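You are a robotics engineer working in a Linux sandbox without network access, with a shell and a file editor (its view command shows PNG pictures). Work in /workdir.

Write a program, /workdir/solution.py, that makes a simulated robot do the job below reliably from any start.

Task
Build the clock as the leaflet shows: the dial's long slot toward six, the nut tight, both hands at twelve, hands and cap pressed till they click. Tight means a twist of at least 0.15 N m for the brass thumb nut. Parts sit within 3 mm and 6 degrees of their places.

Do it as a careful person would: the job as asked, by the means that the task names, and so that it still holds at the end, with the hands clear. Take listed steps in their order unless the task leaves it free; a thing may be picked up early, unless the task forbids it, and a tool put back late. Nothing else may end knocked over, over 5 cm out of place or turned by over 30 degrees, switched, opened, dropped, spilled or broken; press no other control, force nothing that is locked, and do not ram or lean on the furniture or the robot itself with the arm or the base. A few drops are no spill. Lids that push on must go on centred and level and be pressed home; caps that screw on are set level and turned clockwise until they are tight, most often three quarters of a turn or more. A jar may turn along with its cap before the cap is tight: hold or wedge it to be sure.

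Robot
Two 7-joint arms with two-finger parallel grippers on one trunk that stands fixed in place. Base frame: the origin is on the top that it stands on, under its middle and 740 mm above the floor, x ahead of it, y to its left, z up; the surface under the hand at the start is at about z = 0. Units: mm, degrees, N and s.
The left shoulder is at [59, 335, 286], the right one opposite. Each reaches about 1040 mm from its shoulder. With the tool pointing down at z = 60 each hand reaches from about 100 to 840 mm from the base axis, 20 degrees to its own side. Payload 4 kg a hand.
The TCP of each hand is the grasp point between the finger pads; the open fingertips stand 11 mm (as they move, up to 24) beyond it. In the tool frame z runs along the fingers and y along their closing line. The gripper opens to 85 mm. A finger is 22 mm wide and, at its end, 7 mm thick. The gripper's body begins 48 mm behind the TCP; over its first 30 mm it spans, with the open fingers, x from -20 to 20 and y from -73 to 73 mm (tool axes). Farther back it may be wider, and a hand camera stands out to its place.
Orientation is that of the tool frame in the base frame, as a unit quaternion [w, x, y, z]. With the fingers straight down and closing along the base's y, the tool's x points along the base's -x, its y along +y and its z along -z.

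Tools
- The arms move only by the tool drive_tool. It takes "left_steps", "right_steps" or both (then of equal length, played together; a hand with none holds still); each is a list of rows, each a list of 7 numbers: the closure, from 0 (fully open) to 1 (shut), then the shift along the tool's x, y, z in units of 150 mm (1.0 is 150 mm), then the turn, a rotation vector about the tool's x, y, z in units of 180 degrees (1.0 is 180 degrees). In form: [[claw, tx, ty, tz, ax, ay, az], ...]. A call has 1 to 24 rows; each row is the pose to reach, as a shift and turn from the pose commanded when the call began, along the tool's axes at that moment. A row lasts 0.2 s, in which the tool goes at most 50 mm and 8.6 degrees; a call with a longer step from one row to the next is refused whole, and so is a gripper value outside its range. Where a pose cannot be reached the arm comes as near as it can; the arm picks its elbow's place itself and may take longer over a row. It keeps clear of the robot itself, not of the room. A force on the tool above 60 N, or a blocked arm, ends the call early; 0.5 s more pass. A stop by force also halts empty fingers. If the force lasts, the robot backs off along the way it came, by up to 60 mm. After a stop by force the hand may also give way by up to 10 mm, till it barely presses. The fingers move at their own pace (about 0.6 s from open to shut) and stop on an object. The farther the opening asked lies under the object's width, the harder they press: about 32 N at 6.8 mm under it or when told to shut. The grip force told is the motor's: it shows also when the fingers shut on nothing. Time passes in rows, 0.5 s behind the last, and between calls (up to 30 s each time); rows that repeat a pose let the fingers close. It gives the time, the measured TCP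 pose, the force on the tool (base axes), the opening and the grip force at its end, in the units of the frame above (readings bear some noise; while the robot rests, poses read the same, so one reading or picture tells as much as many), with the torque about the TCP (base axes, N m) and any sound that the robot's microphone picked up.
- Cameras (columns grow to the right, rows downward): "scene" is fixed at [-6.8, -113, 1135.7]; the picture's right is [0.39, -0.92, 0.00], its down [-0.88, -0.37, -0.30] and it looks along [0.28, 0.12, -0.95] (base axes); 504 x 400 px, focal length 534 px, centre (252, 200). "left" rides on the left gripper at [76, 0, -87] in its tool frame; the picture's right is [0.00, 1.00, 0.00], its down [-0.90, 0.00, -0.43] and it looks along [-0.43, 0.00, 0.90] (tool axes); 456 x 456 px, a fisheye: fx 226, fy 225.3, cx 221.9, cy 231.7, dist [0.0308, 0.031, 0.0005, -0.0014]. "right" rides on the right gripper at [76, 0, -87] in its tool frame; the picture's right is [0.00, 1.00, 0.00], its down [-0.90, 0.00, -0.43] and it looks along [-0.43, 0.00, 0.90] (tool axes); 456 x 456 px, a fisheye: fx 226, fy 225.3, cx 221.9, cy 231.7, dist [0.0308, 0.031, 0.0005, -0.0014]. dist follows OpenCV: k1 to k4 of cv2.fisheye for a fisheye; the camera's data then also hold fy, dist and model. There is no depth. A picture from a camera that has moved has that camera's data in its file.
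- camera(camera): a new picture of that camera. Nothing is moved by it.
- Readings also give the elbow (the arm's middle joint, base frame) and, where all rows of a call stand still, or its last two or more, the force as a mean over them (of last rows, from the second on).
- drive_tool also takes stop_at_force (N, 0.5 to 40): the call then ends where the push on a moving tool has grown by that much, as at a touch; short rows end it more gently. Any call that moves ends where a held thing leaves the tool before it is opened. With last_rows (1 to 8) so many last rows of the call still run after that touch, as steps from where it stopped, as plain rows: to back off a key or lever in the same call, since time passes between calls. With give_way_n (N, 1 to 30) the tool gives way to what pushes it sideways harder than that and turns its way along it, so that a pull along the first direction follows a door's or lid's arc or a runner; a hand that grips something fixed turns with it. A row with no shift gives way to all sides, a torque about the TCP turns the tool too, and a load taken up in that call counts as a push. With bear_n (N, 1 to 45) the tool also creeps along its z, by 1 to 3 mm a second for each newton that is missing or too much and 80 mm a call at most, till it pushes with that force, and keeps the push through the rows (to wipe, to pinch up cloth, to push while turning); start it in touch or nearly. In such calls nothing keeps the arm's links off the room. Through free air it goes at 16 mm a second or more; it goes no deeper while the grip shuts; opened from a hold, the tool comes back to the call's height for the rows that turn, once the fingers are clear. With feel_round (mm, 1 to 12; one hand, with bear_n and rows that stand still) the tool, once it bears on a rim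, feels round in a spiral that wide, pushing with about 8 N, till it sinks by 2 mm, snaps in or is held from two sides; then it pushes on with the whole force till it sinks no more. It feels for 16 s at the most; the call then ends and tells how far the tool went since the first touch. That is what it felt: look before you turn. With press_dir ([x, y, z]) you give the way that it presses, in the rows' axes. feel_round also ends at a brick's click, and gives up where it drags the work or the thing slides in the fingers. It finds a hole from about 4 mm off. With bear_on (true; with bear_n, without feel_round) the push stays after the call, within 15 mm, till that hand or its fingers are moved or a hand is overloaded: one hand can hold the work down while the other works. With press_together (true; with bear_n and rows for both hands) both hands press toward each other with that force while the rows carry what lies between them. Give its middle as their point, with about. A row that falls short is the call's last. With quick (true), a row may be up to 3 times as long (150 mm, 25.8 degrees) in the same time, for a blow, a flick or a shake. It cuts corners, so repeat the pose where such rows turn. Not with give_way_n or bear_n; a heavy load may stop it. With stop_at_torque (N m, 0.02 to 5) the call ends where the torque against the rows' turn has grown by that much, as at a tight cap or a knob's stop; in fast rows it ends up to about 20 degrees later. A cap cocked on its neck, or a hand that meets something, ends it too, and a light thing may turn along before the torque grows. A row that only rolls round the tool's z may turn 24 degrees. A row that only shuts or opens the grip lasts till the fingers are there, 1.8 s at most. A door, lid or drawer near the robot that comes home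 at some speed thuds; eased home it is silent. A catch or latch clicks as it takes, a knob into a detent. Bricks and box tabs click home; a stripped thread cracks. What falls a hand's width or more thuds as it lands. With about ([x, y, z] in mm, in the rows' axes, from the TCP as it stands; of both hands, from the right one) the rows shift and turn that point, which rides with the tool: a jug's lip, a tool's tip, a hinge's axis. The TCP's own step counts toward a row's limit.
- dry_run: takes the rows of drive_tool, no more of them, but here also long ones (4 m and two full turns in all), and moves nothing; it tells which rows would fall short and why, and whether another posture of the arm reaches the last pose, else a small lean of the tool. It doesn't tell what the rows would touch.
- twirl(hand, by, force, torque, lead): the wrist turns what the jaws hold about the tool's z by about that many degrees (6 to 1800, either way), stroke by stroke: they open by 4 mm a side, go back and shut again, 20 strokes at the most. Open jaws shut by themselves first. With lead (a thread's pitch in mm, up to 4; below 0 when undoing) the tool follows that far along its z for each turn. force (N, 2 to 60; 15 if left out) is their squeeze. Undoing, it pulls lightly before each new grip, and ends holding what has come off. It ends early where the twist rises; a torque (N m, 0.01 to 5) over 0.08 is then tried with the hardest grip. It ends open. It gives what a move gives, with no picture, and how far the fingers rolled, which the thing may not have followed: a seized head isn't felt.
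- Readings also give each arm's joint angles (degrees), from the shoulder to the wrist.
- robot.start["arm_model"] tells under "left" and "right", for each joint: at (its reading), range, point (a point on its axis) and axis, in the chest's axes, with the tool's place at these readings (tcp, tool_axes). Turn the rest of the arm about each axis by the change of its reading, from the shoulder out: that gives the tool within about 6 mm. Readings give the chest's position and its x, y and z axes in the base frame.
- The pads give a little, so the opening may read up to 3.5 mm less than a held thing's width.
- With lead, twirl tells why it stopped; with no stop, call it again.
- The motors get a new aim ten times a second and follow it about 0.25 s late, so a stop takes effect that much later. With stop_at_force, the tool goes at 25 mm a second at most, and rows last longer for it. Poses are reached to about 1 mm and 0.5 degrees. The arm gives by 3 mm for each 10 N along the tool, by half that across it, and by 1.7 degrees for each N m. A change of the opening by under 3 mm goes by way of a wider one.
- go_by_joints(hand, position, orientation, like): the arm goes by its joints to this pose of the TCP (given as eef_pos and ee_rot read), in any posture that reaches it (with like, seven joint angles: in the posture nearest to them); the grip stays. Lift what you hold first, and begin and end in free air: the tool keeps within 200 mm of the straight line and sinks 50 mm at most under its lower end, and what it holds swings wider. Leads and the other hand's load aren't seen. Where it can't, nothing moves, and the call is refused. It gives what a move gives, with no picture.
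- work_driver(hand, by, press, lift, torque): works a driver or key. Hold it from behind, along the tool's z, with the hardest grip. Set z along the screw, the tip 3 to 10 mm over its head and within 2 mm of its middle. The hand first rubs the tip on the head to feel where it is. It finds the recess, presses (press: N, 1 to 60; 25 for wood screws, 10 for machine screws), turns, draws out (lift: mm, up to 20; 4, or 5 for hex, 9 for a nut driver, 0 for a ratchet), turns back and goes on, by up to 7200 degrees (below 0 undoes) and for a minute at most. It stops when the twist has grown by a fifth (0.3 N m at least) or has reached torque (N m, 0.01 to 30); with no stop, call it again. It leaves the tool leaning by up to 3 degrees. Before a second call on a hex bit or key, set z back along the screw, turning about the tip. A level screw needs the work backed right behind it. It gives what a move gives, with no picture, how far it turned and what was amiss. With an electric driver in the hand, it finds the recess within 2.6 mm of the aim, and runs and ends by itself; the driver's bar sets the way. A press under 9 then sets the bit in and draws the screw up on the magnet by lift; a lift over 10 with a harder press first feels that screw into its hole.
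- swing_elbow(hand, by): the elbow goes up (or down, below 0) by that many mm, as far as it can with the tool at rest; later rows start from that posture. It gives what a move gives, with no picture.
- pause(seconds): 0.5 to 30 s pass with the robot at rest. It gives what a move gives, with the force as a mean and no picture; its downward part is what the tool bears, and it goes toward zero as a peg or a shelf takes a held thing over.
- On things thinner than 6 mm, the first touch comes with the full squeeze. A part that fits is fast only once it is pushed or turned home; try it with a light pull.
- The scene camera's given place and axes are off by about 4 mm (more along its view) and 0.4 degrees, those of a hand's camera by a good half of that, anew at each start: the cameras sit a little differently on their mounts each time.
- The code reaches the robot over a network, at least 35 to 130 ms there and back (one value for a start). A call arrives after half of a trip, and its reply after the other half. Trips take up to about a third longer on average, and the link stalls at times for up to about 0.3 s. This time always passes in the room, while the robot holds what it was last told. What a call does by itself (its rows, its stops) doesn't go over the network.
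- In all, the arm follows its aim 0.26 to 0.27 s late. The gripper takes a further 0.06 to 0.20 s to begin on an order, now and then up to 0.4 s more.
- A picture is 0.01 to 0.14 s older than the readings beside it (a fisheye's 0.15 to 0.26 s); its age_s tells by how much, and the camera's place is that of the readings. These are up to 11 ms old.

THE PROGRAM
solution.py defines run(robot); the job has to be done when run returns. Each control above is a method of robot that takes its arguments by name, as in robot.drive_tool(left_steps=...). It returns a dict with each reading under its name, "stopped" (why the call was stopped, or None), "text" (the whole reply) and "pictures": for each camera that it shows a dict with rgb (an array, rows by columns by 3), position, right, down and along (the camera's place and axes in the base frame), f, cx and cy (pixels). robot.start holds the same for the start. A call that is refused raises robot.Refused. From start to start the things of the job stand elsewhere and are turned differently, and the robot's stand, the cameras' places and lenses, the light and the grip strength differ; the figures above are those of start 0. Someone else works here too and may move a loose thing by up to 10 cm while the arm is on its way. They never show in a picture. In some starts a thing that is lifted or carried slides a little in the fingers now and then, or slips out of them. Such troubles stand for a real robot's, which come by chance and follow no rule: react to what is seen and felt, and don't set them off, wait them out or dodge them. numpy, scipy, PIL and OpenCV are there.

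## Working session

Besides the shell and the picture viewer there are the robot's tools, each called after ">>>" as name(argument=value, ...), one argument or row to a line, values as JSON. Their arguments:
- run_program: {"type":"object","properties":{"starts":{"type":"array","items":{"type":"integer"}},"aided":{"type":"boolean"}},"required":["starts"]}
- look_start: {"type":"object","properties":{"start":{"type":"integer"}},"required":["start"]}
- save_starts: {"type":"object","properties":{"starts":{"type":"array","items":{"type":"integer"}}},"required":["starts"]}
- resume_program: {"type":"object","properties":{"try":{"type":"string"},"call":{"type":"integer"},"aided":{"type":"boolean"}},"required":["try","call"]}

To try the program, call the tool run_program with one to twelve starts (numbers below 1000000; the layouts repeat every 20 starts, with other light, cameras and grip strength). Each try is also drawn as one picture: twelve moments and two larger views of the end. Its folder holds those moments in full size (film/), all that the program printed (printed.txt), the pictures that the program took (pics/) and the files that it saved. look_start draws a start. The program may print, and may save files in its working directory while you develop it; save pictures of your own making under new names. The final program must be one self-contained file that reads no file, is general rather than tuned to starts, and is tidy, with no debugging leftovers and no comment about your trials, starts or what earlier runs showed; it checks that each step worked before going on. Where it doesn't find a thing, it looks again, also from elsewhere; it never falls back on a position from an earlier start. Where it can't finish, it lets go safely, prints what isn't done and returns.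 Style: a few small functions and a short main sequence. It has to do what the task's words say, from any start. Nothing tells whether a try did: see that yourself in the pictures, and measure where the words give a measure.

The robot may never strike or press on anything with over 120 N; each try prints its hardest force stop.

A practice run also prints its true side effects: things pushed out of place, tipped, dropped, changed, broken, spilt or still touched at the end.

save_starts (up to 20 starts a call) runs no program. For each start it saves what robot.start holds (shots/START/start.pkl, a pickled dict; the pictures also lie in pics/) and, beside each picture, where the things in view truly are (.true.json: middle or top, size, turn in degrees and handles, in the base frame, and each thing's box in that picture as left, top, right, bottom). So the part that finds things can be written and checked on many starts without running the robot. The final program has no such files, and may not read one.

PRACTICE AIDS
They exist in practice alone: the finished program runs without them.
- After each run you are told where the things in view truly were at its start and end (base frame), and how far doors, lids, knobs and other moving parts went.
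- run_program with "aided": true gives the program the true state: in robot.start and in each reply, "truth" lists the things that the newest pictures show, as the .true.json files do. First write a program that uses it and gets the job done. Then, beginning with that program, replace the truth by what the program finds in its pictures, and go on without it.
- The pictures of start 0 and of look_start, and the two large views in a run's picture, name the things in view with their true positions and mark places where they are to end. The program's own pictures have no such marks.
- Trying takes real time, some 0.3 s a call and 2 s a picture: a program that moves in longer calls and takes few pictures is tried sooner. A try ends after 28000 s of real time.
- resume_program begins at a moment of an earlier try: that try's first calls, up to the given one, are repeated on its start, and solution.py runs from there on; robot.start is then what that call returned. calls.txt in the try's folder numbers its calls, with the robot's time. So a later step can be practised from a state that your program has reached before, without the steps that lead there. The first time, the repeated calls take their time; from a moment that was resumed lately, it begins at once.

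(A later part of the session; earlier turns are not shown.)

```bash
cd /workdir && cat src/c_plan.py src/d_see.py
```

```text
# ---------------------------------------------------------------- keeping clear

def solid(centre, top, half=(0, 0), radius=0.0, yaw=0.0, bottom=-1000.0):
    """An upright prism: a rectangle with these half sizes, grown by a radius."""
    return [centre[0], centre[1], half[0], half[1], radius, yaw, bottom, top]


MAST = [solid((0, 0), 90, radius=49), solid((-20, 0), 112, (90, 22), 6, bottom=84), solid((-60, 0), 700, (60, 0), 28)]
ROBOT_SOLIDS = MAST + [body for y in (330, -330) for body in (
    solid((60, y), 150, radius=48), solid((30, y), 105, (17, 30)), solid((60, y), 340, radius=62, bottom=140))]


def distance_to(solids, points):
    """Each point's distance to the nearest solid; below zero inside."""
    nearest = np.full(points.shape[:-1], np.inf)
    for x, y, half_x, half_y, radius, yaw, bottom, top in solids:
        c, s, _ = heading(yaw)
        dx, dy = points[..., 0] - x, points[..., 1] - y
        u, v = np.abs(c * dx + s * dy) - half_x, np.abs(c * dy - s * dx) - half_y
        aside = np.hypot(np.maximum(u, 0), np.maximum(v, 0)) + np.minimum(np.maximum(u, v), 0) - radius
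        above = np.maximum(points[..., 2] - top, bottom - points[..., 2])
        outside = np.hypot(np.maximum(aside, 0), np.maximum(above, 0))
        nearest = np.minimum(nearest, outside + np.minimum(np.maximum(aside, above), 0))
    return nearest


def hand_spheres(width):
    """Spheres (x, y, z, radius) in the tool frame that outline fingers, linkage, camera and wrist."""
    tip, gap = tip_reach(width), width / 2
    half = np.vstack([grid([-11, 0, 11], [gap, gap + 7], [tip], [0]),
                      grid([-10, 10], [gap + 1, gap + 7], [tip - 11, tip - 24], [1.5]),
                      grid([-7, 7], [gap + 8], [tip - 43], [10]),
                      grid([-7, 7], [gap + 20], [tip - 60], [13]),
                      grid([0], [44 + gap / 4], [-58, -80], [22]),
                      grid([62], [28], [-160], [28])])
    return np.vstack([half, half * [1, -1, 1, 1], grid([0], [0], [-90, -130, -180, -240, -310], [48]),
                      [[*CAMERA, 14], [84, 0, -103, 26], [50, 0, -120, 25]]])


def hand_solids(arm):
    """Solids that cover a hand where it is now."""
    spheres = hand_spheres(arm.width)
    return [solid(at, at[2] + radius, radius=radius, bottom=at[2] - radius)
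            for at, radius in zip(apply(arm.tool, spheres[:, :3]), spheres[:, 3]) if radius > 9]


def clearance(tools, width, solids, floor=25.0):
    """How far the hand stays from the solids that rise over a floor; below zero where it meets that floor."""
    spheres = hand_spheres(width).astype(np.float32)
    centres = apply(tools.astype(np.float32), spheres[:, :3])
    room = (distance_to([s for s in solids if s[-1] > floor + 0.5], centres) - spheres[:, 3]).min(-1)
    return np.where((centres[..., 2] - spheres[:, 3]).min(-1) > floor + 0.3, room, -1)


def crowding(tools, width, solids, floor):
    """The cost of the lack of room about these poses."""
    room = clearance(tools, width, solids, floor)
    return np.where(room > 0.3, np.maximum(10 - room, 0) / 2, np.inf)


def lean_of(tools):
    return angle_between(tools[..., :3, 2], -Z)


def posture_costs(arm, routes, travel=1 / 40):
    """Joint angles at the start of each route (a few poses linked by straight lines) and their cost."""
    count, length = routes.shape[:2]
    joints, room = arm.postures(routes.reshape(-1, 4, 4))
    joints, room = joints.reshape(count, length, -1, 7), room.reshape(count, length, -1).min(1)
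    jump = np.abs(joints - joints[:, :1]).max((1, 3))
    cost = (np.maximum(28 - room, 0) / 5 + np.abs(SWIVELS) / 40 + np.maximum(jump - 30, 0) / 15
            + np.maximum(15 - np.abs(joints[..., 5]).min(1), 0) / 5
            + np.abs(joints[:, 0] - arm.read('joint angles')).max(-1) * travel)
    return joints[:, 0], np.where((room > 7) & (jump < 90), cost, np.inf)


def from_above(tools, height=45):
    """Routes that come straight down to these poses."""
    return np.stack([shifted(tools, height * Z), tools], -3)


def effort(arm, routes):
    return posture_costs(arm, routes.reshape(-1, *routes.shape[-3:]), 0)[1].min(1).reshape(routes.shape[:-3])


LOOSE_THINGS = solid((0, 0), 32, radius=2000)
CHANCE = np.random.default_rng(0)


def keeps_clear(arm, way, ends, solids, margin=25):
    """Whether a way keeps this far off the solids; near the two ends it may come as close as they do."""
    things = [body for body in solids if body not in ROBOT_SOLIDS] + [LOOSE_THINGS]
    for bodies, gap in ((ROBOT_SOLIDS, margin / 5), (things, margin)):
        room = clearance(np.concatenate([ends, way]), arm.width, bodies, -100)
        wanted = np.minimum(*(min(room[k], 2 * room[k]) + norm((way - ends[k])[:, :3, 3]) / 8 for k in (0, 1)))
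        if np.any(room[2:] < np.minimum(wanted - 3, gap)):
            return False
    return True


def stations(arm, ends, angles):
    """The two ends of a way and poses at which it might turn, with the joint angles at each."""
    shares = np.r_[0, 0, 1, 1, CHANCE.uniform(-0.3, 1.3, 90).clip(0, 1)][:, None]
    blend = angles[0] + shares * (angles[1] - angles[0])
    poses = arm.tools_at(blend)
    poses[:4] = shifted(ends[[0, 0, 1, 1]], np.outer([50, 130, 50, 130], Z))
    poses[4:, :3, 3] = ends[0, :3, 3] + shares[4:] * (ends[1] - ends[0])[:3, 3] + CHANCE.normal(0, 80, (90, 3))
    poses[4:, 0, 3] = np.minimum(poses[4:, 0, 3], 380)
    poses[4::2, 0, 3] = CHANCE.uniform(180, 380, 45)
    poses[4:, 2, 3] = CHANCE.uniform(110, 260, 90)
    options, room = arm.postures(poses)
    nearest = range(len(poses)), (np.abs(options - blend[:, None]).sum(-1) + 500 * (room < 3)).argmin(1)
    usable = room[nearest] > 3
    return np.concatenate([ends, poses[usable]]), np.concatenate([angles, options[nearest][usable]])


def find_way(arm, ends, angles, solids, margin):
    """The stations of a short way by the joints that keeps clear, neither straying nor sagging; None if there is none."""
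    poses, angles = stations(arm, ends, angles)
    shares = np.linspace(0, 1, 21)[:, None]

    @cache
    def is_free(a):
        return keeps_clear(arm, poses[a:a + 1], ends, solids, margin)

    @cache
    def is_open(a, b):
        way = arm.tools_at(angles[a] + shares * (angles[b] - angles[a]))
        way = shifted(way, (1 - shares) * (poses[a] - way[0])[:3, 3] + shares * (poses[b] - way[-1])[:3, 3])
        points = way[:, :3, 3]
        return (norm(points - points[0] - shares * (points[-1] - points[0])).max() < 150
                and points[[0, -1], 2].min() - points[:, 2].min() < 25 and keeps_clear(arm, way, ends, solids, margin))

    lengths = norm(angles[:, None] - angles) + 40
    for _ in range(600):
        following, path = dijkstra(lengths, indices=1, return_predecessors=True)[1], [0]
        while path[-1] not in (1, -9999):
            path.append(following[path[-1]])
        if path[-1] != 1:
            break
        closed = next(((k, slice(None)) for k in path[1:-1] if not is_free(k)), None)
        closed = closed or next((leg for leg in itertools.pairwise(path) if not is_open(*leg)), None)
        if closed is None:
            return [(poses[k], angles[k]) for k in path[1:]]
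        lengths[closed] = lengths[closed[::-1]] = 0
    return None


def swing_to(arm, goal, joints, solids):
    """Takes the hand to a pose, straight or by a way that is clear; tells whether it got there."""
    ends, now = np.array([arm.tool, goal]), arm.read('joint angles')
    solids = solids + hand_solids(arm.other) * (not arm.other.is_parked)
    change = inverse(arm.tool) @ goal
    straight = np.array([arm.tool @ pose(change[:3, 3] * t, turn_of(change) * t) for t in np.linspace(0, 1, 25)])
    if np.abs(joints - now).max() < 35 and keeps_clear(arm, straight, ends, solids):
        arm.line(goal)
    else:
        ways = (find_way(arm, ends, np.array([now, joints]), solids, margin) for margin in (25, 10))
        way = next(filter(None, ways), [])
        if not way or len(way) > 3: print("   legs", len(way) or None, arm.name, ends[:, :3, 3].round().tolist(), now.round().tolist(), joints.round().tolist(), arm.width)  # DEBUG
        try:
            for station in way:
                arm.swing(*station)
        except arm.robot.Refused as why:
            print("REFUSED", arm.name, why, arm.read('joint angles').round(), station[1].round(), station[0][:3, 3])  # DEBUG
            arm.line(shifted(arm.aim, np.clip(220 - arm.aim[2, 3], 0, 40) * Z), stop_at_force=6)
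            return False
    return arm.miss(goal) < 5


def go(arm, routes, costs, solids):
    """Takes the hand to the start of the cheapest route that it can follow; returns that route's index."""
    routes = np.array(routes)
    routes = routes[:, None] if routes.ndim == 3 else routes
    costs = np.array(np.broadcast_to(costs, len(routes)), float)
    for _ in range(8):
        usable = np.flatnonzero(np.isfinite(costs))
        if not len(usable):
            break
        joints, effort = posture_costs(arm, routes[usable])
        total = effort + costs[usable, None]
        i, j = np.unravel_index(total.argmin(), total.shape)
        if not np.isfinite(total[i, j]):
            break
        chosen = usable[i]
        if swing_to(arm, routes[chosen, 0], joints[i, j], solids):
            return chosen
        costs += 8 * np.exp(-norm(turn_of(inverse(routes[chosen, 0]) @ routes[:, 0])) / 40)
    raise Trouble(f'the {arm.name} hand cannot get there')


LEANS = [(0, 0)] + list(itertools.product((12, 24, 36, 48), range(0, 360, 30)))
ATTITUDES = np.array([pointing(yaw, *lean) for yaw in range(0, 360, 20) for lean in LEANS])


CLOSE = grid([60, 15], [-65, 65], [60, 100])


def look_at(arm, target, solids, places=CLOSE, others=(), across=None):
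    """A picture with the target at one of these places of the tool frame.

    It is taken from another side than the `others`, and square to the axis `across`.
    """
    tools = np.concatenate([aimed(ATTITUDES, target, at) for at in places])
    sights = apply(tools, CAMERA[None])[:, 0] - target
    costs = lean_of(tools) / 5 + norm(sights) / 15
    if across is not None:
        costs += np.abs(angle_between(sights, across) - 90)
    for view in others:
        costs += np.maximum(50 - angle_between(sights, view.origin - target), 0) / 3
    go(arm, tools, np.where(clearance(tools, arm.width, solids) > 10, costs, np.inf), solids)
    return arm.look()


def park(arm, solids):
    """Takes a hand out of the other one's way."""
    spot = np.array([300, 600 * arm.side, 270])
    if norm(arm.tool[:3, 3] - spot) > 40:
        tools = aimed(ATTITUDES, spot)
        go(arm, tools, lean_of(tools) / 3, solids)


def look_around(arm, target, solids):
    """Six pictures from above a point, between which the wrist turns through nearly a full circle."""
    tools = aimed(ATTITUDES, target, (0, 0, 125))
    go(arm, tools, np.where(clearance(tools, arm.width, solids) > 12, lean_of(tools) / 3, np.inf), solids)
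    views = []
    way = 1 if arm.read('joint angles')[6] < 0 else -1
    for k, joint in enumerate(way * np.linspace(-150, 150, 6)):
        arm.roll((joint - arm.read('joint angles')[6]) * arm.side, -30 * (k == 3))
        views.append(arm.look())
    return views


# ---------------------------------------------------------------- fitting outlines to pictures

BRIGHT, RED, BLUE, LOCAL = (1 / 3, 1 / 3, 1 / 3), (1, 0, 0), (0, 0, 1), (0, 0, 0)


def plan_view(view, centre, half, step, slope=np.eye(4)):
    """Points of a square grid, their colours in the picture, and which of them it shows."""
    ticks = np.arange(-half, half + step / 2, step)
    points = centre + apply(slope, grid(ticks, ticks, [0])).reshape(len(ticks), len(ticks), 3)
    pixels = view.project(points)
    return points, sample(view.rgb, pixels).clip(0, 255), view.shows(pixels)


def find_edges(view, points, tangents, mix, reach):
    """Near these points of an outline, the pixels where a mix of colours rises most steeply outward.

    The mix LOCAL stands for the difference between the colours outside and inside.
    """
    pixels = view.project(points)
    normals = unit((view.project(points + 0.1 * tangents) - pixels)[:, ::-1] * [-1, 1])
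    steps = np.arange(-reach - 1, reach + 1.1, 0.25)
    colours = sample(view.rgb, pixels[:, None] + steps[:, None] * normals[:, None])
    mix = np.where(mix.any(1)[:, None], mix, unit(colours[:, -4:].mean(1) - colours[:, :4].mean(1)))
    slope = ndimage.gaussian_filter1d(np.sum(colours * mix[:, None], -1), 2, order=1)[:, 4:-4]
    peak = slope.argmax(1)
    inside = np.clip(peak, 1, slope.shape[1] - 2)
    a, b, c = (slope[np.arange(len(peak)), inside + k] for k in (-1, 0, 1))
    offset = steps[inside + 4] + 0.125 * (a - c) / np.minimum(a - 2 * b + c, -1e-6)
    shown = view.shows(pixels - 2 * normals) & view.shows(pixels + 2 * normals)
    return pixels + offset[:, None] * normals, normals, shown & (peak == inside) & (b > 0.6), shown


def fit_pose(views, outline, start, spread, frame=None, reaches=(4, 3, 2, 1.5)):
    """Moves a thing until outline(view, pose), given in the thing's own frame, lies on the pictures' edges.

    `spread` tells how far it may shift and turn along the axes of `frame`; six more numbers let the
    camera's mount change too.  Returns the pose and the share of the outline in view that has an edge.
    """
    frame = start if frame is None else frame
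    mount, values = views[0].mount.copy(), np.zeros(len(spread))
    stiffness = np.diag(1 / np.array(spread, float) ** 2)

    def place(trial):
        if len(trial) > 6:
            views[0].mount[:] = mount + trial[6:]
        return frame @ pose(trial[:3], trial[3:6]) @ inverse(frame) @ start

    for reach in reaches:
        now, found, shown = place(values), [], 0
        for view in views:
            points, tangents, mix = outline(view, now)
            pixels, normals, good, seen = find_edges(view, apply(now, points), tangents @ now[:3, :3].T, mix, reach)
            found.append((view, points[good], pixels[good], normals[good]))
            shown += seen.sum()

        def misses(trial):
            at = place(trial)
            return np.concatenate([np.sum((v.project(apply(at, p)) - u) * n, -1) for v, p, u, n in found])

        for _ in range(4):
            miss = misses(values)
            slope = np.array([(misses(values + step) - miss) * 1e3 for step in np.eye(len(values)) / 1e3])
            weighted = slope / (1 + (4 * miss / reach) ** 2)
            values -= np.linalg.solve(weighted @ slope.T + stiffness, weighted @ miss + stiffness @ values)
    return place(values), np.sum(np.abs(misses(values)) < 0.8) / max(shown, 20)


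def rings(centres, radius, mix, count):
    """The outline of level circles."""
    spokes = circle(1, 0, count)
    points = (np.reshape(centres, (-1, 1, 3)) + radius * spokes).reshape(-1, 3)
    return points, np.resize(np.cross(Z, spokes), points.shape), np.resize(mix, points.shape)


def joined(*outlines):
    return [np.vstack(part) for part in zip(*outlines)]


def sight(eye, target):
    """Axes right, down and along of a straight look at a target."""
    along = unit(target - eye)
    right = unit(np.cross(along, [0.6, 0.8, 0.05]))
    return np.array([right, np.cross(along, right), along])


def silhouette(pieces, view, at, mix, spacing=1.0):
    """The outline of a body made of convex pieces, as this picture shows it at this pose."""
    eye = apply(inverse(at), view.origin)
    axes = sight(eye, pieces[0].mean(0))

    def flat(points):
        v = (points - eye) @ axes.T
        return (100 * v[:, :2] / v[:, 2:]).astype(np.float32)

    loops = [piece[cv2.convexHull(flat(piece), clockwise=True, returnPoints=False)[:, 0]] for piece in pieces]
    outlines = []
    for loop in loops:
        closed = np.vstack([loop, loop[:1]])
        way = np.append(0, np.cumsum(norm(np.diff(flat(closed), axis=0))))
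        stops = np.arange(0, way[-1], spacing * 100 / norm(eye))
        points = np.stack([np.interp(stops, way, column) for column in closed.T], -1)
        tangents = unit(np.diff(closed, axis=0))[np.searchsorted(way, stops, 'right') - 1]
        free = np.array([all(cv2.pointPolygonTest(flat(other), tuple(map(float, p)), True) < -0.5
                             for other in loops if other is not loop) for p in flat(points)])
        outlines.append((points[free], tangents[free], np.tile(mix, (free.sum(), 1))))
    return joined(*outlines)
```

```bash
cd /workdir && cat src/e_parts.py src/f_back.py
```

```text
# ---------------------------------------------------------------- the small parts

def shares(rgb):
    """Red, green and blue as shares of their sum."""
    return np.moveaxis((rgb + 5) / (rgb.sum(-1, keepdims=True) + 15), -1, 0)


def is_green(rgb):
    r, g, b = shares(rgb)
    return (g - np.maximum(r, b) > 0.045) & (b - r < 0.08)


def is_blue(rgb):
    r, g, b = shares(rgb)
    return b - np.maximum(r, g) > 0.15


def is_red(rgb):
    r, g, b = shares(rgb)
    return (r - 2 * g + b > 0.1) & (r - b > 0.12)


def is_brass(rgb):
    r, g, b = shares(rgb)
    return (g - b > 0.185) & (r > g - 0.02) & (r - 2 * g + b < 0.03)


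def is_black(rgb):
    r, g, b = shares(rgb)
    grey = rgb.mean(-1).astype(np.uint8)
    return (grey < 0.58 * cv2.medianBlur(grey, len(grey) // 10 * 2 + 1)) & (np.abs(r - b) < 0.1)


def lathed(*profile, count=24):
    return np.vstack([circle(radius, z, count) for radius, z in profile])


def pointer(root, widest, length):
    """A clock hand: its hub, and its blade along x."""
    edge = np.array([[5, root, 0], [0.7 * length, widest, 0], [length, 0.1, 0]])
    blade = np.vstack([edge, edge * [1, -1, 1]])
    return [lathed((8, 0), (8, 6.4)), np.vstack([blade, blade + 1.3 * Z])]


@dataclass(eq=False)
class Kind:
    """A kind of part.  Its frame lies in the middle of its foot, with z up along its axis.

    `tips` is the height over its foot at which the fingertips end when they hold it.
    """
    name: str
    coloured: object
    pieces: list
    tips: float
    bore: float = 0.0
    mix: tuple = LOCAL

    def __post_init__(self):
        self.points = np.vstack(self.pieces)
        self.radius, self.height = self.pieces[0][:, 0].max(), self.pieces[0][:, 2].max()
        self.has_blade = len(self.pieces) > 1
        self.middle = self.height / 2 * Z
        self.centre = self.middle + self.has_blade * self.points[:, 0].max() / 3 * X
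        self.span = norm(self.points - self.centre).max()

    def outline(self, view, at):
        parts = [silhouette(self.pieces, view, at, self.mix)]
        eye = unit(apply(inverse(at), view.origin) - self.middle)
        if self.bore and abs(eye[2]) > 0.3:
            face = (eye[2] > 0) * self.height * Z
            points, tangents, mix = rings(face, self.bore, BRIGHT, 16)
            parts.append((points, tangents * np.sign(eye[2]), mix))
        return joined(*parts)


BEAD = [lathed((8, 0), (8.8, 0.8), (8.8, 14.5), (8.1, 16.4), (6.3, 18), (3.3, 18.9))]
ORANGE = Kind('orange bead', is_red, BEAD, 7.5, mix=(-0.6, 0.8, -0.2))
BLUE_BEAD = Kind('blue bead', is_blue, BEAD, 7.5)
GREEN = Kind('green bead', is_green, BEAD, 7.5, mix=(0.6, -0.8, 0.2))
NUMERALS = [ORANGE if hour == 0 else GREEN if hour % 3 else BLUE_BEAD for hour in range(12)]
NUT = Kind('nut', is_brass, [lathed((11.6, 0), (11.6, 9))], 1.5, 4.25)
CAP = Kind('cap', is_brass, [lathed((6.9, 0), (6.9, 9.1), (4, 11.8))], 2)
HOUR = Kind('hour hand', is_black, pointer(3.4, 5.1, 50), 1, 2.9)
MINUTE = Kind('minute hand', is_red, pointer(2.3, 3.5, 72), 1, 1.65)
CELL = 0.7


def tilt_of(poses):
    return angle_between(poses[..., :3, 2], Z)


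def turned(*angles):
    """Attitudes for all combinations of these turns about z, y and x."""
    angles = grid(*angles)
    poses = np.tile(np.eye(4), (len(angles), 1, 1))
    poses[:, :3, :3] = Rotation.from_euler('ZYX', angles, degrees=True).as_matrix()
    return poses


SPINS = turned(np.arange(0, 360, 15), [0], [0])


def leaning_attitudes(kind, yaw):
    """The ways in which a part may lean or lie; a blade points roughly along yaw."""
    if kind.has_blade:
        return turned(yaw + np.add.outer([0, 180], np.arange(-10, 11, 5)).ravel(), [-14, 0, 14], [-80, -40, 0, 40, 80, 180])
    return turned(np.arange(0, 360, 15), [20, 35, 50, 70, 90] if kind is NUT else [25, 60, 90, 180], [0])


def edge_field(image, faint):
    """Two channels that give the doubled direction of edges; all but faint edges count alike."""
    along, across = (np.atleast_3d(ndimage.gaussian_filter(image, 1, order, axes=(0, 1))) for order in ((1, 0), (0, 1)))
    a, b, mixed = (along ** 2).sum(-1), (across ** 2).sum(-1), (along * across).sum(-1)
    return np.dstack([a - b, 2 * mixed]) / (a + b + faint ** 2)[..., None]


def cast(eye, points, centre):
    """The cells of a plan view about a centre in which an eye sees these points."""
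    return (eye + (points - eye) * (centre[2] - eye[2]) / (points[:, 2:] - eye[2]) - centre)[:, :2] / CELL


def template(kind, eye, at, centre):
    """Weights for a plan view's edges and colour that add up to 1 where it shows the part."""
    half = int(kind.span * 1.25 / CELL) + 5
    shape = np.zeros((2 * half + 1,) * 2, np.uint8)
    for piece in kind.pieces:
        corners = (16 * (cast(eye, apply(at, piece), centre)[:, ::-1] + half)).astype(np.int32)
        cv2.fillConvexPoly(shape, cv2.convexHull(corners), 255, cv2.LINE_AA, 4)
    shape = shape.astype(np.float32) / 255
    edges = edge_field(shape, 0.3)
    border = cv2.dilate(shape, np.ones((7, 7))) - shape
    return np.dstack([0.7 * edges / norm(edges).sum(), 0.3 * (shape / shape.sum() - border / border.sum())])


def match(kind, views, near, attitudes, reach, rise=10):
    """For each attitude, the pose near a point at which the part matches the pictures best, and how well."""
    poses = aimed(attitudes, near, kind.centre)
    shifts = grid(*[np.arange(-reach, reach + 0.1)] * 2, np.arange(-rise, rise + 1, 2))
    scores = np.zeros((len(poses), len(shifts)), np.float32)
    for view in views:
        cells = cast(view.origin, near + shifts, near).round().astype(int)
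        margin = np.abs(cells).max()
        _, rgb, shown = plan_view(view, near, (margin + int(kind.span * 1.25 / CELL) + 5) * CELL, CELL)
        field = (np.dstack([edge_field(rgb, 3), kind.coloured(rgb)]) * shown[..., None]).astype(np.float32)
        for score, at in zip(scores, poses):
            response = cv2.matchTemplate(field, template(kind, view.origin, at, near).astype(np.float32), cv2.TM_CCORR)
            score += response[tuple((cells + margin).T)] / len(views)
    return shifted(poses, shifts[scores.argmax(1)]), scores.max(1)


def refine(kind, views, guess, rise=3.0, tipping=0.01):
    spread = (3, 3, rise, tipping, tipping, 10 if kind.has_blade else 0.01)
    return fit_pose(views, kind.outline, guess, spread, guess @ pose(kind.middle), (2.5, 2, 1.5, 1.5))


def upright_attitudes(kind):
    return turned(np.arange(0, 360 if kind.has_blade else 1, 3), [0], [0])


def oddness(kind, tilt):
    """How unlikely a part is to rest at this tilt."""
    if kind.has_blade or kind is NUT or abs(tilt - 90) < 12:
        return 0.1
    return 0.2 if kind is CAP and tilt > 168 else 0.35


def measure(kind, views, near, reach=20):
    """A part's pose from close pictures; None if they don't show it near that point."""
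    poses, scores = match(kind, views, near, upright_attitudes(kind), reach)
    if scores.max() < 0.36:
        return None
    guess = poses[scores.argmax()]
    best, share = refine(kind, views, guess)
    best_score = share + scores.max()
    DEBUG.append((0, round(share, 2), round(float(scores.max()), 2)))  # DEBUG
    if share < 0.88:
        poses, scores = match(kind, views, apply(guess, kind.centre), leaning_attitudes(kind, bearing(guess[:3, 0])), 14)
        for _ in range(3):
            guess = poses[scores.argmax()]
            at, share = refine(kind, views, guess, tipping=10)
            score = share + scores.max() - oddness(kind, tilt_of(at))
            DEBUG.append((round(float(tilt_of(at))), round(share, 2), round(float(scores.max()), 2)))  # DEBUG
            if score > best_score:
                best, best_score = at, score
            scores[angle_between(poses[:, :3, 2], guess[:3, 2]) < 30] = 0
    return best if best_score > 1.1 else None


def measure_held(kind, view, grip):
    """A held part's pose in the tool frame, starting from what it was, and the share of its outline seen there."""
    guess = view.tool @ grip
    turns = turned(np.arange(-24, 25, 2) if kind.has_blade else [0], [0], [0])
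    poses, scores = match(kind, [view], apply(guess, kind.centre), guess @ turns, 12 if kind.has_blade else 5, 0)
    guess = poses[scores.argmax()]
    ray = unit(apply(guess, kind.middle) - view.origin)
    guess = shifted(guess, ray * (apply(view.tool @ grip, kind.middle) - apply(guess, kind.middle))[2] / ray[2])
    spread = (2, 1, 0.2, 0.01, 0.01, 10 if kind.has_blade else 0.01)
    at, share = fit_pose([view], kind.outline, guess, spread, aimed(view.tool, apply(guess, kind.middle)), (2.5, 2, 1.5, 1.5))
    return inverse(view.tool) @ at, share
DEBUG = []  # DEBUG


# ---------------------------------------------------------------- the back and the dial

BACK_TOP, BACK_RADIUS, HUB_TOP = 22.0, 124.0, 34.0
SOCKET_RING, SOCKET_RADIUS, SOCKET_FLOOR = 100.0, 9.45, 15.7
SOCKETS = SOCKET_RING * heading(-30.0 * np.arange(12))
FLAT = (10, 10, 0.01, 0.001, 0.001, 10)


def level(x, y, yaw, z=0.0):
    return pose((x, y, z), yaw * Z)


def warmth(rgb):
    """About 0 for the table, 0.13 for pine, 0.27 for oak and 0.4 for brass."""
    r, _, b = shares(rgb)
    return r - b


def ring_mean(values, shown, step, inner, outer):
    """Around each cell, the mean of the shown values between two radii."""
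    ticks = np.arange(-np.ceil(outer / step), np.ceil(outer / step) + 1) * step
    radius = np.hypot(*np.meshgrid(ticks, ticks))
    kernel = ((radius >= inner) & (radius <= outer)).astype(np.float32)
    total, count = (cv2.filter2D(v.astype(np.float32), -1, kernel / kernel.sum(), borderType=cv2.BORDER_CONSTANT)
                    for v in (values * shown, shown))
    return total / np.maximum(count, 0.45)


def back_outline(view, at, filled=()):
    """The back's rim and sockets.  Its x axis points to twelve; `filled` lists the hours that have a bead."""
    empty = np.setdiff1d(np.arange(12), filled)
    above = np.maximum(BEAD[0] + SOCKET_FLOOR * Z, (-99, -99, BACK_TOP))
    beads = [silhouette([above + SOCKETS[hour]], view, at, NUMERALS[hour].mix, 5) for hour in filled]
    return joined(rings(BACK_TOP * Z, BACK_RADIUS, BLUE, 90),
                  rings(SOCKETS[empty] + BACK_TOP * Z, SOCKET_RADIUS, BRIGHT, 16), *beads)


def spot_back(view):
    """The rough pose of the oak back, up to a turn of whole hours; None if the picture lacks it."""
    points, rgb, shown = plan_view(view, view.origin * [1, 1, 0] + BACK_TOP * Z, 380, 2.5)
    oak = np.clip(warmth(rgb) / 0.22, 0, 1) * ~is_red(rgb)
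    score = ring_mean(oak, shown, 2.5, 100, 122) - ring_mean(oak, shown, 2.5, 127, 140)
    score += np.minimum(score, 0.5) + ring_mean(oak, shown, 2.5, 80, 122) - 1
    centre = points[np.unravel_index(score.argmax(), score.shape)]
    if score.max() < 0.4:
        return None
    turns = np.arange(0, 360, 1.5)
    pixels = view.project(centre + SOCKET_RING * heading(turns)[:, None] + circle(5, 0, 6))
    colour = np.log(sample(view.rgb, pixels).clip(0) + 20).mean(1)
    shown = view.shows(pixels).all(1)
    dark = norm(colour - np.percentile(colour[shown], [70, 50, 50], axis=0).diagonal())
    wave = np.sum((dark - dark[shown].mean()) * shown * np.exp(12j * np.radians(turns)))
    return level(*centre[:2], np.degrees(np.angle(wave)) / 12)


def turned_to_twelve(views, back):
    """The back's pose turned by whole hours so that its x axis points to the brass hanger."""
    patch = grid(np.arange(128, 148, 3), np.arange(-10, 11, 4), [1])
    options = [back @ level(0, 0, 30 * hour) for hour in range(12)]
    brass = np.zeros(12)
    for view in views:
        pixels = view.project(apply(np.array(options), patch))
        shown = view.shows(pixels) & (norm(view.hit(pixels, BACK_TOP)[..., :2] - back[:2, 3]) > BACK_RADIUS + 3)
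        brass += np.sum(is_brass(sample(view.rgb, pixels).clip(0)) & shown, 1) / np.maximum(shown.sum(1), 10)
    order = np.argsort(brass)
    return options[order[-1]], (brass[order[-1]] - brass[order[-2]]) / len(views)


DIAL_RADIUS, DIAL_THICKNESS, DIAL_TOP = 75.0, 4.0, 38.0
DISC = lathed((DIAL_RADIUS, 0), (DIAL_RADIUS, DIAL_THICKNESS), count=120)


def oval(angle, middle, length, width):
    """The outline of a mark on the dial that lies along a spoke."""
    spokes, at = circle(1, 0, 12), level(0, 0, angle, DIAL_THICKNESS)
    tangents = unit(np.cross(Z, spokes) * [length, width, 0]) @ at[:3, :3].T
    return apply(at, middle * X + spokes * [length, width, 0]), tangents, np.resize(RED, spokes.shape)


MARKS = [oval(180, 34.5, 9.2, 1.9)] + [oval(side * angle, *size) for side in (1, -1) for angle, *size in
                                       ((15.6, 47.2, 3, 3), (68, 48.5, 5.7, 1.7), (144, 46.3, 5.7, 1.7))]


def dial_outline(view, at):
    """The dial's rim and marks.  Its x axis points away from the long slot."""
    return joined(rings(DIAL_THICKNESS * Z, DIAL_RADIUS - 0.3, LOCAL, 90), *MARKS)


def is_teal(rgb):
    r, g, b = shares(rgb)
    return np.minimum(g, b) - r > 0.06


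def dial_turn(views, at):
    """The dial's pose turned about its axis so that its marks lie on dark places."""
    options = at @ turned(range(360), [0], [0])
    points, tangents, _ = joined(*MARKS)
    outward = np.cross(tangents, Z)
    contrast = np.zeros(len(options))
    for view in views:
        inner, outer = (view.project(apply(options, points + step * outward)) for step in (-1.5, 3))
        rise = np.log(sample(view.rgb[..., 0], outer).clip(20) / sample(view.rgb[..., 0], inner).clip(20))
        contrast += np.mean(rise.clip(-0.3, 0.3) * view.shows(inner) * view.shows(outer), 1)
    return options[contrast.argmax()]


def spot_dial(views, near, half, step, slopes=(np.eye(4),)):
    """The rough pose, up to a turn about its axis, at which the pictures best show the dial's teal border."""
    best, found = 0.6, None
    for z, slope in itertools.product(range(4, 60, 12), slopes):
        score = 0
        for view in views:
            points, rgb, shown = plan_view(view, near * [1, 1, 0] + z * Z, half, step, slope)
            teal = is_teal(rgb)
            score += np.maximum(sum(sign * ring_mean(teal, shown, step, *radii)
                                    for sign, *radii in ((1, 64, 74), (-1, 78, 90), (-1, 0, 55))), 0)
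        if score.max() > best:
            best, found = score.max(), aimed(slope, points[np.unravel_index(score.argmax(), score.shape)], DIAL_THICKNESS * Z)
    print('   spot', None if found is None else (found[:3, 3], tilt_of(found).round()), round(best, 2))  # DEBUG
    return found


def measure_dial(views, near):
    """The pose of the dial, which may lean, from close pictures; None if they don't show it."""
    slopes = [np.eye(4)] + [pose(turn=tilt * way) for tilt in (12, 24) for way in circle(1, 0, 8)]
    at = spot_dial(views, near, 150, 3, slopes)
    if at is None:
        return None
    at, _ = fit_pose(views, lambda *_: rings(DIAL_THICKNESS * Z, DIAL_RADIUS - 0.3, RED, 90), at, (10, 10, 10, 8, 8, 0.01),
                     reaches=(8, 6, 4, 2))
    at, share = fit_pose(views, dial_outline, dial_turn(views, at), (5, 5, 5, 3, 3, 10))
    print('   dial', at[:3, 3], bearing(at[:3, 0]).round(1), tilt_of(at).round(1), round(share, 2))  # DEBUG
    if tilt_of(at) < 2.5:
        at, share = fit_pose(views, dial_outline, level(*at[:2, 3], bearing(at[:3, 0]), at[2, 3]), (5, 5, 5, 0.001, 0.001, 5))
    return at if share > 0.45 else None


def sight_back(views, filled):
    """Where one of these pictures shows the back best; None if none does."""
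    fits = [fit_pose([view], lambda *at: back_outline(*at, filled), guess, (10, 10, 10, 1, 1, 10), reaches=(6, 4, 2, 1.5))
            for view in views for guess in [spot_back(view)] if guess is not None]
    at, share = max(fits, key=lambda fit: fit[1], default=(None, 0))
    return level(*at[:2, 3], bearing(at[:3, 0])) if share > 0.5 else None
```

```bash
cd /workdir && cat src/g_bench.py
```

```text
# ---------------------------------------------------------------- what lies where

BOARD_TOP, DIMPLE_FLOOR, SHAFT_TOP = 12.0, 9.0, 66.5
LOOKING_WIDTH = 30
KINDS = (NUT, ORANGE, BLUE_BEAD, GREEN, HOUR, MINUTE, CAP)


@dataclass(eq=False)
class Sighting:
    """A patch in a part's colour and size, and how many pictures show it there."""
    kind: Kind
    point: np.ndarray
    views: list
    count: int = 1

    @cached_property
    def likeness(self):
        showing = [view for view in self.views if view.shows(view.project(self.point))]
        nearest = sorted(showing, key=lambda view: norm(view.origin - self.point))[:2]
        return match(self.kind, nearest, self.point, upright_attitudes(self.kind)[::2], 14)[1].max()


def patches(view, kinds):
    """The kind and the middle, as if it lay on the table, of each patch that may be a part."""
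    reach = 1.35 * view.origin[2]
    points, rgb, shown = plan_view(view, view.origin * [1, 1, 0] + 10 * Z, reach, 1.2)
    shown &= norm((points - view.origin)[..., :2]) < reach
    for kind in kinds:
        mask = cv2.morphologyEx((kind.coloured(rgb) & shown).astype(np.uint8), cv2.MORPH_CLOSE, np.ones((3, 3)))
        for contour in cv2.findContours(mask, cv2.RETR_LIST, cv2.CHAIN_APPROX_NONE)[0]:
            middle, sides, _ = cv2.minAreaRect(points[contour[:, 0, 1], contour[:, 0, 0], :2].astype(np.float32))
            length = kind.points[:, 0].max() + kind.radius
            if 0.55 * length < max(sides) < length + 1.5 * kind.height + 8 and 0.7 < min(sides) / kind.radius < 3.6:
                yield kind, np.array([*middle, 10])


class Bench:
    """The two arms, what they have seen, and how far the clock is built."""

    def __init__(self, robot):
        self.shared = {'reply': robot.start, 'sounds': ''}
        self.arms = left, right = [Arm(robot, name, self.shared) for name in ('left', 'right')]
        left.other, right.other = right, left
        self.back = self.dial = self.stand = None
        self.dial_is_on = False
        self.filled, self.mounted = [], []
        self.overviews, self.sightings = [], []
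        self.setbacks = 0

    @property
    def clicked(self):
        """Whether a part has snapped home since the sounds were cleared, and has not come off again."""
        return self.shared['sounds'].rfind('snap') > self.shared['sounds'].rfind('pop')

    def back_outline(self, view, at):
        return back_outline(view, at, self.filled)

    def on_back(self, point):
        return np.inf if self.back is None else norm(point[:2] - self.back[:2, 3])

    def floor(self, point):
        """The height of the clock at this place; 0 beside it."""
        if self.dial_is_on and self.on_back(point) < DIAL_RADIUS:
            return DIAL_TOP
        return BACK_TOP if self.on_back(point) < BACK_RADIUS else 0.0

    def solids(self, target=None):
        """What a hand has to keep clear of, but for the part at `target`."""
        solids = list(ROBOT_SOLIDS)
        if self.back is not None:
            centre = self.back[:3, 3]
            solids += [solid(centre, BACK_TOP, radius=BACK_RADIUS + 2),
                       solid(centre, DIAL_TOP, radius=DIAL_RADIUS + 1 if self.dial_is_on else 24)]
            solids += [solid(apply(self.back, SOCKETS[hour]), 36, radius=11) for hour in self.filled]
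            if target is None or self.on_back(target) > 5:
                solids += [solid(centre, SHAFT_TOP + 8, radius=9), solid(centre, 48, radius=13)]
                solids += [solid(apply(self.back, 36 * X), 60, (36, 0), 6, bearing(self.back[:3, 0]))] * (HOUR in self.mounted)
        if self.stand is not None:
            solids += [solid(self.stand, 44, radius=32)]
            solids += [solid(self.dial[:3, 3], apply(self.dial, DISC)[:, 2].max() + 4, radius=DIAL_RADIUS + 2)] * (not self.dial_is_on)
            far = max(self.stand[0] + 100, 0 if target is None else target[0] + (11 if self.setbacks % 2 else 24))
            solids += [solid((far + step + 500, 0), top, (500, 2000)) for step, top in ((0, 75), (55, 150), (100, 330))]
        return solids + [solid(s.point, s.kind.height + BOARD_TOP * (s.kind not in NUMERALS) + 1, radius=s.kind.radius + 3)
                         for s in self.sightings if s.count > 1 and not s.kind.has_blade
                         and (target is None or norm(s.point[:2] - target[:2]) > 16)]

    def is_built_in(self, point):
        """Whether a patch here belongs to the clock itself."""
        x, y, _ = apply(inverse(self.back), point)
        on_shaft = np.hypot(x, y) < 30 or (HOUR in self.mounted and -20 < x < 85 and abs(y) < 25)
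        return (on_shaft or np.hypot(x - BACK_RADIUS - 12, y) < 16
                or any(np.hypot(*(SOCKETS[hour, :2] - (x, y))) < 14 for hour in self.filled))

    def notice(self, views, centre=np.zeros(3), radius=2000):
        """Renews the sightings about a point from new pictures."""
        def covered(point):
            return norm(point[:2] - centre[:2]) < radius and any(view.shows(view.project(point)) for view in views)

        fresh = []
        for view in views:
            for kind, point in patches(view, [kind for kind in KINDS if kind not in self.mounted]):
                raised = (view.hit(view.project(point), z + 6) for z in (DIAL_TOP, BACK_TOP))
                point = next((p for p in raised if self.floor(p) + 7 > p[2]), point)
                if not covered(point) or self.is_built_in(point) or distance_to(ROBOT_SOLIDS, point[None])[0] < -8:
                    continue
                same = next((s for s in fresh if s.kind is kind and norm(s.point - point) < 16), None)
                if same is None:
                    fresh.append(Sighting(kind, point, views))
                else:
                    same.count += 1
                    same.point += (point - same.point) / same.count
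        self.sightings = [s for s in self.sightings if not covered(s.point)] + fresh

    def forget(self, point, radius=20):
        self.sightings = [s for s in self.sightings if norm(s.point[:2] - point[:2]) > radius]

    def take(self, arm):
        """Makes room for this arm."""
        park(arm.other, self.solids())
        return arm


def boards(views, centre, half, step):
    """Solids for the cells about a point in which most pictures show wood."""
    votes = 0
    for view in views:
        points, rgb, shown = plan_view(view, centre * [1, 1, 0] + BOARD_TOP * Z, half, step)
        votes = votes + shown * np.where((warmth(rgb) > 0.08) & ~is_red(rgb), 2, -3)
    return [solid(point, BOARD_TOP, (step / 2, step / 2)) for point in points[votes > 0]]


def survey(bench):
    """Pictures of the whole table, from somewhat other places each time."""
    bench.overviews = []
    for arm, places in zip(bench.arms, ([(170, 470), (380, 330), (130, 130), (380, 30)],
                                        [(130, -560), (350, -570), (380, -300), (170, -150)])):
        bench.take(arm).open(LOOKING_WIDTH)
        for place in places + CHANCE.uniform(-30, 30, (4, 2)):
            bench.overviews.append(look_at(arm, np.append(place, 0), bench.solids(), [(50, 0, 220)]))


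def two_looks(bench, arm, point, farther=0, others=(), across=None):
    """Two close pictures of a point, from different sides."""
    views = list(others)
    for _ in range(2):
        views.append(look_at(arm, point, bench.solids(), CLOSE + farther * Z, views, across))
    return views[-2:]


def nearest_arm(bench, point):
    """The arm that looks at a point with the least ado."""
    return min(bench.arms, key=lambda arm: abs(norm(point - arm.shoulder) - 520) + 200 * (arm.side * point[1] < -150)
               + 100 * arm.is_parked)


def clock_arm(bench):
    """The arm that works best over the shaft."""
    tools = from_above(aimed(SPINS @ pointing(0), bench.back[:3, 3] + 60 * Z))
    return min(bench.arms, key=lambda arm: np.median(effort(arm, tools)) + arm.is_parked)


def find_back(bench, arm):
    """Finds the back anew, with its twelve, when it is no longer where it was."""
    for _ in range(5):
        target = bench.back[:3, 3] + CHANCE.uniform(-40, 40, 3) * [1, 1, 0]
        view = look_at(arm, target, bench.solids(), [(*CHANCE.uniform((40, -40), (80, 40)), 200)])
        rough = sight_back([view], bench.filled)
        if rough is not None:
            bench.back, lead = turned_to_twelve([view], rough)
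            if lead > 0.15:
                return
    raise Trouble('the back is not to be seen')


def see_back(bench, views):
    """Corrects the back's pose from close pictures; tells whether it is about where it was."""
    at, share = fit_pose(views, bench.back_outline, bench.back, FLAT, reaches=(6, 4, 2, 1.5))
    print('   back', at[:2, 3], bearing(at[:3, 0]).round(1), round(share, 2))  # DEBUG
    if share > 0.47:
        bench.back = at
    return share > 0.47


def find_dial(bench):
    """Notes roughly where the pictures of the whole table show the dial."""
    dial = spot_dial(bench.overviews, np.array([300, -250, 0]), 480, 4)
    if dial is None:
        raise Trouble('the dial is not to be seen')
    bench.dial = dial


def get_bearings(bench):
    """Finds the back and the dial, corrects both cameras on the back, and notes where the small parts lie."""
    survey(bench)
    bench.back = sight_back(bench.overviews, bench.filled)
    if bench.back is None:
        raise Trouble('the back is not to be seen')
    find_dial(bench)
    bench.stand = bench.dial[:3, 3]
    for arm in bench.arms[::-1]:
        if not any(calibrate(bench, arm) for _ in range(3)):
            raise Trouble('the back is not seen well')
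    bench.notice(bench.overviews)


def calibrate(bench, arm):
    """Corrects a camera's mount from pictures of the back; tells whether that worked."""
    views = look_around(bench.take(arm), bench.back[:3, 3] + BACK_TOP * Z, bench.solids())
    rough = sight_back(views[-2:], bench.filled)
    if rough is not None:
        arm.mount[:] = 0
        at, share = fit_pose(views, bench.back_outline, rough, (*FLAT, 3, 3, 3, 0.25, 0.25, 0.1), reaches=(8, 6, 4, 2, 1.5))
        bench.back, lead = turned_to_twelve(views, at)
        print('   cal', arm.name, arm.mount.round(2).tolist(), bench.back[:2, 3], bearing(bench.back[:3, 0]).round(1), round(share, 2), round(lead, 2))  # DEBUG
        if share > 0.72 and lead > 0.1:
            return True
        arm.mount[:] = 0
    find_back(bench, arm)
    return False
```

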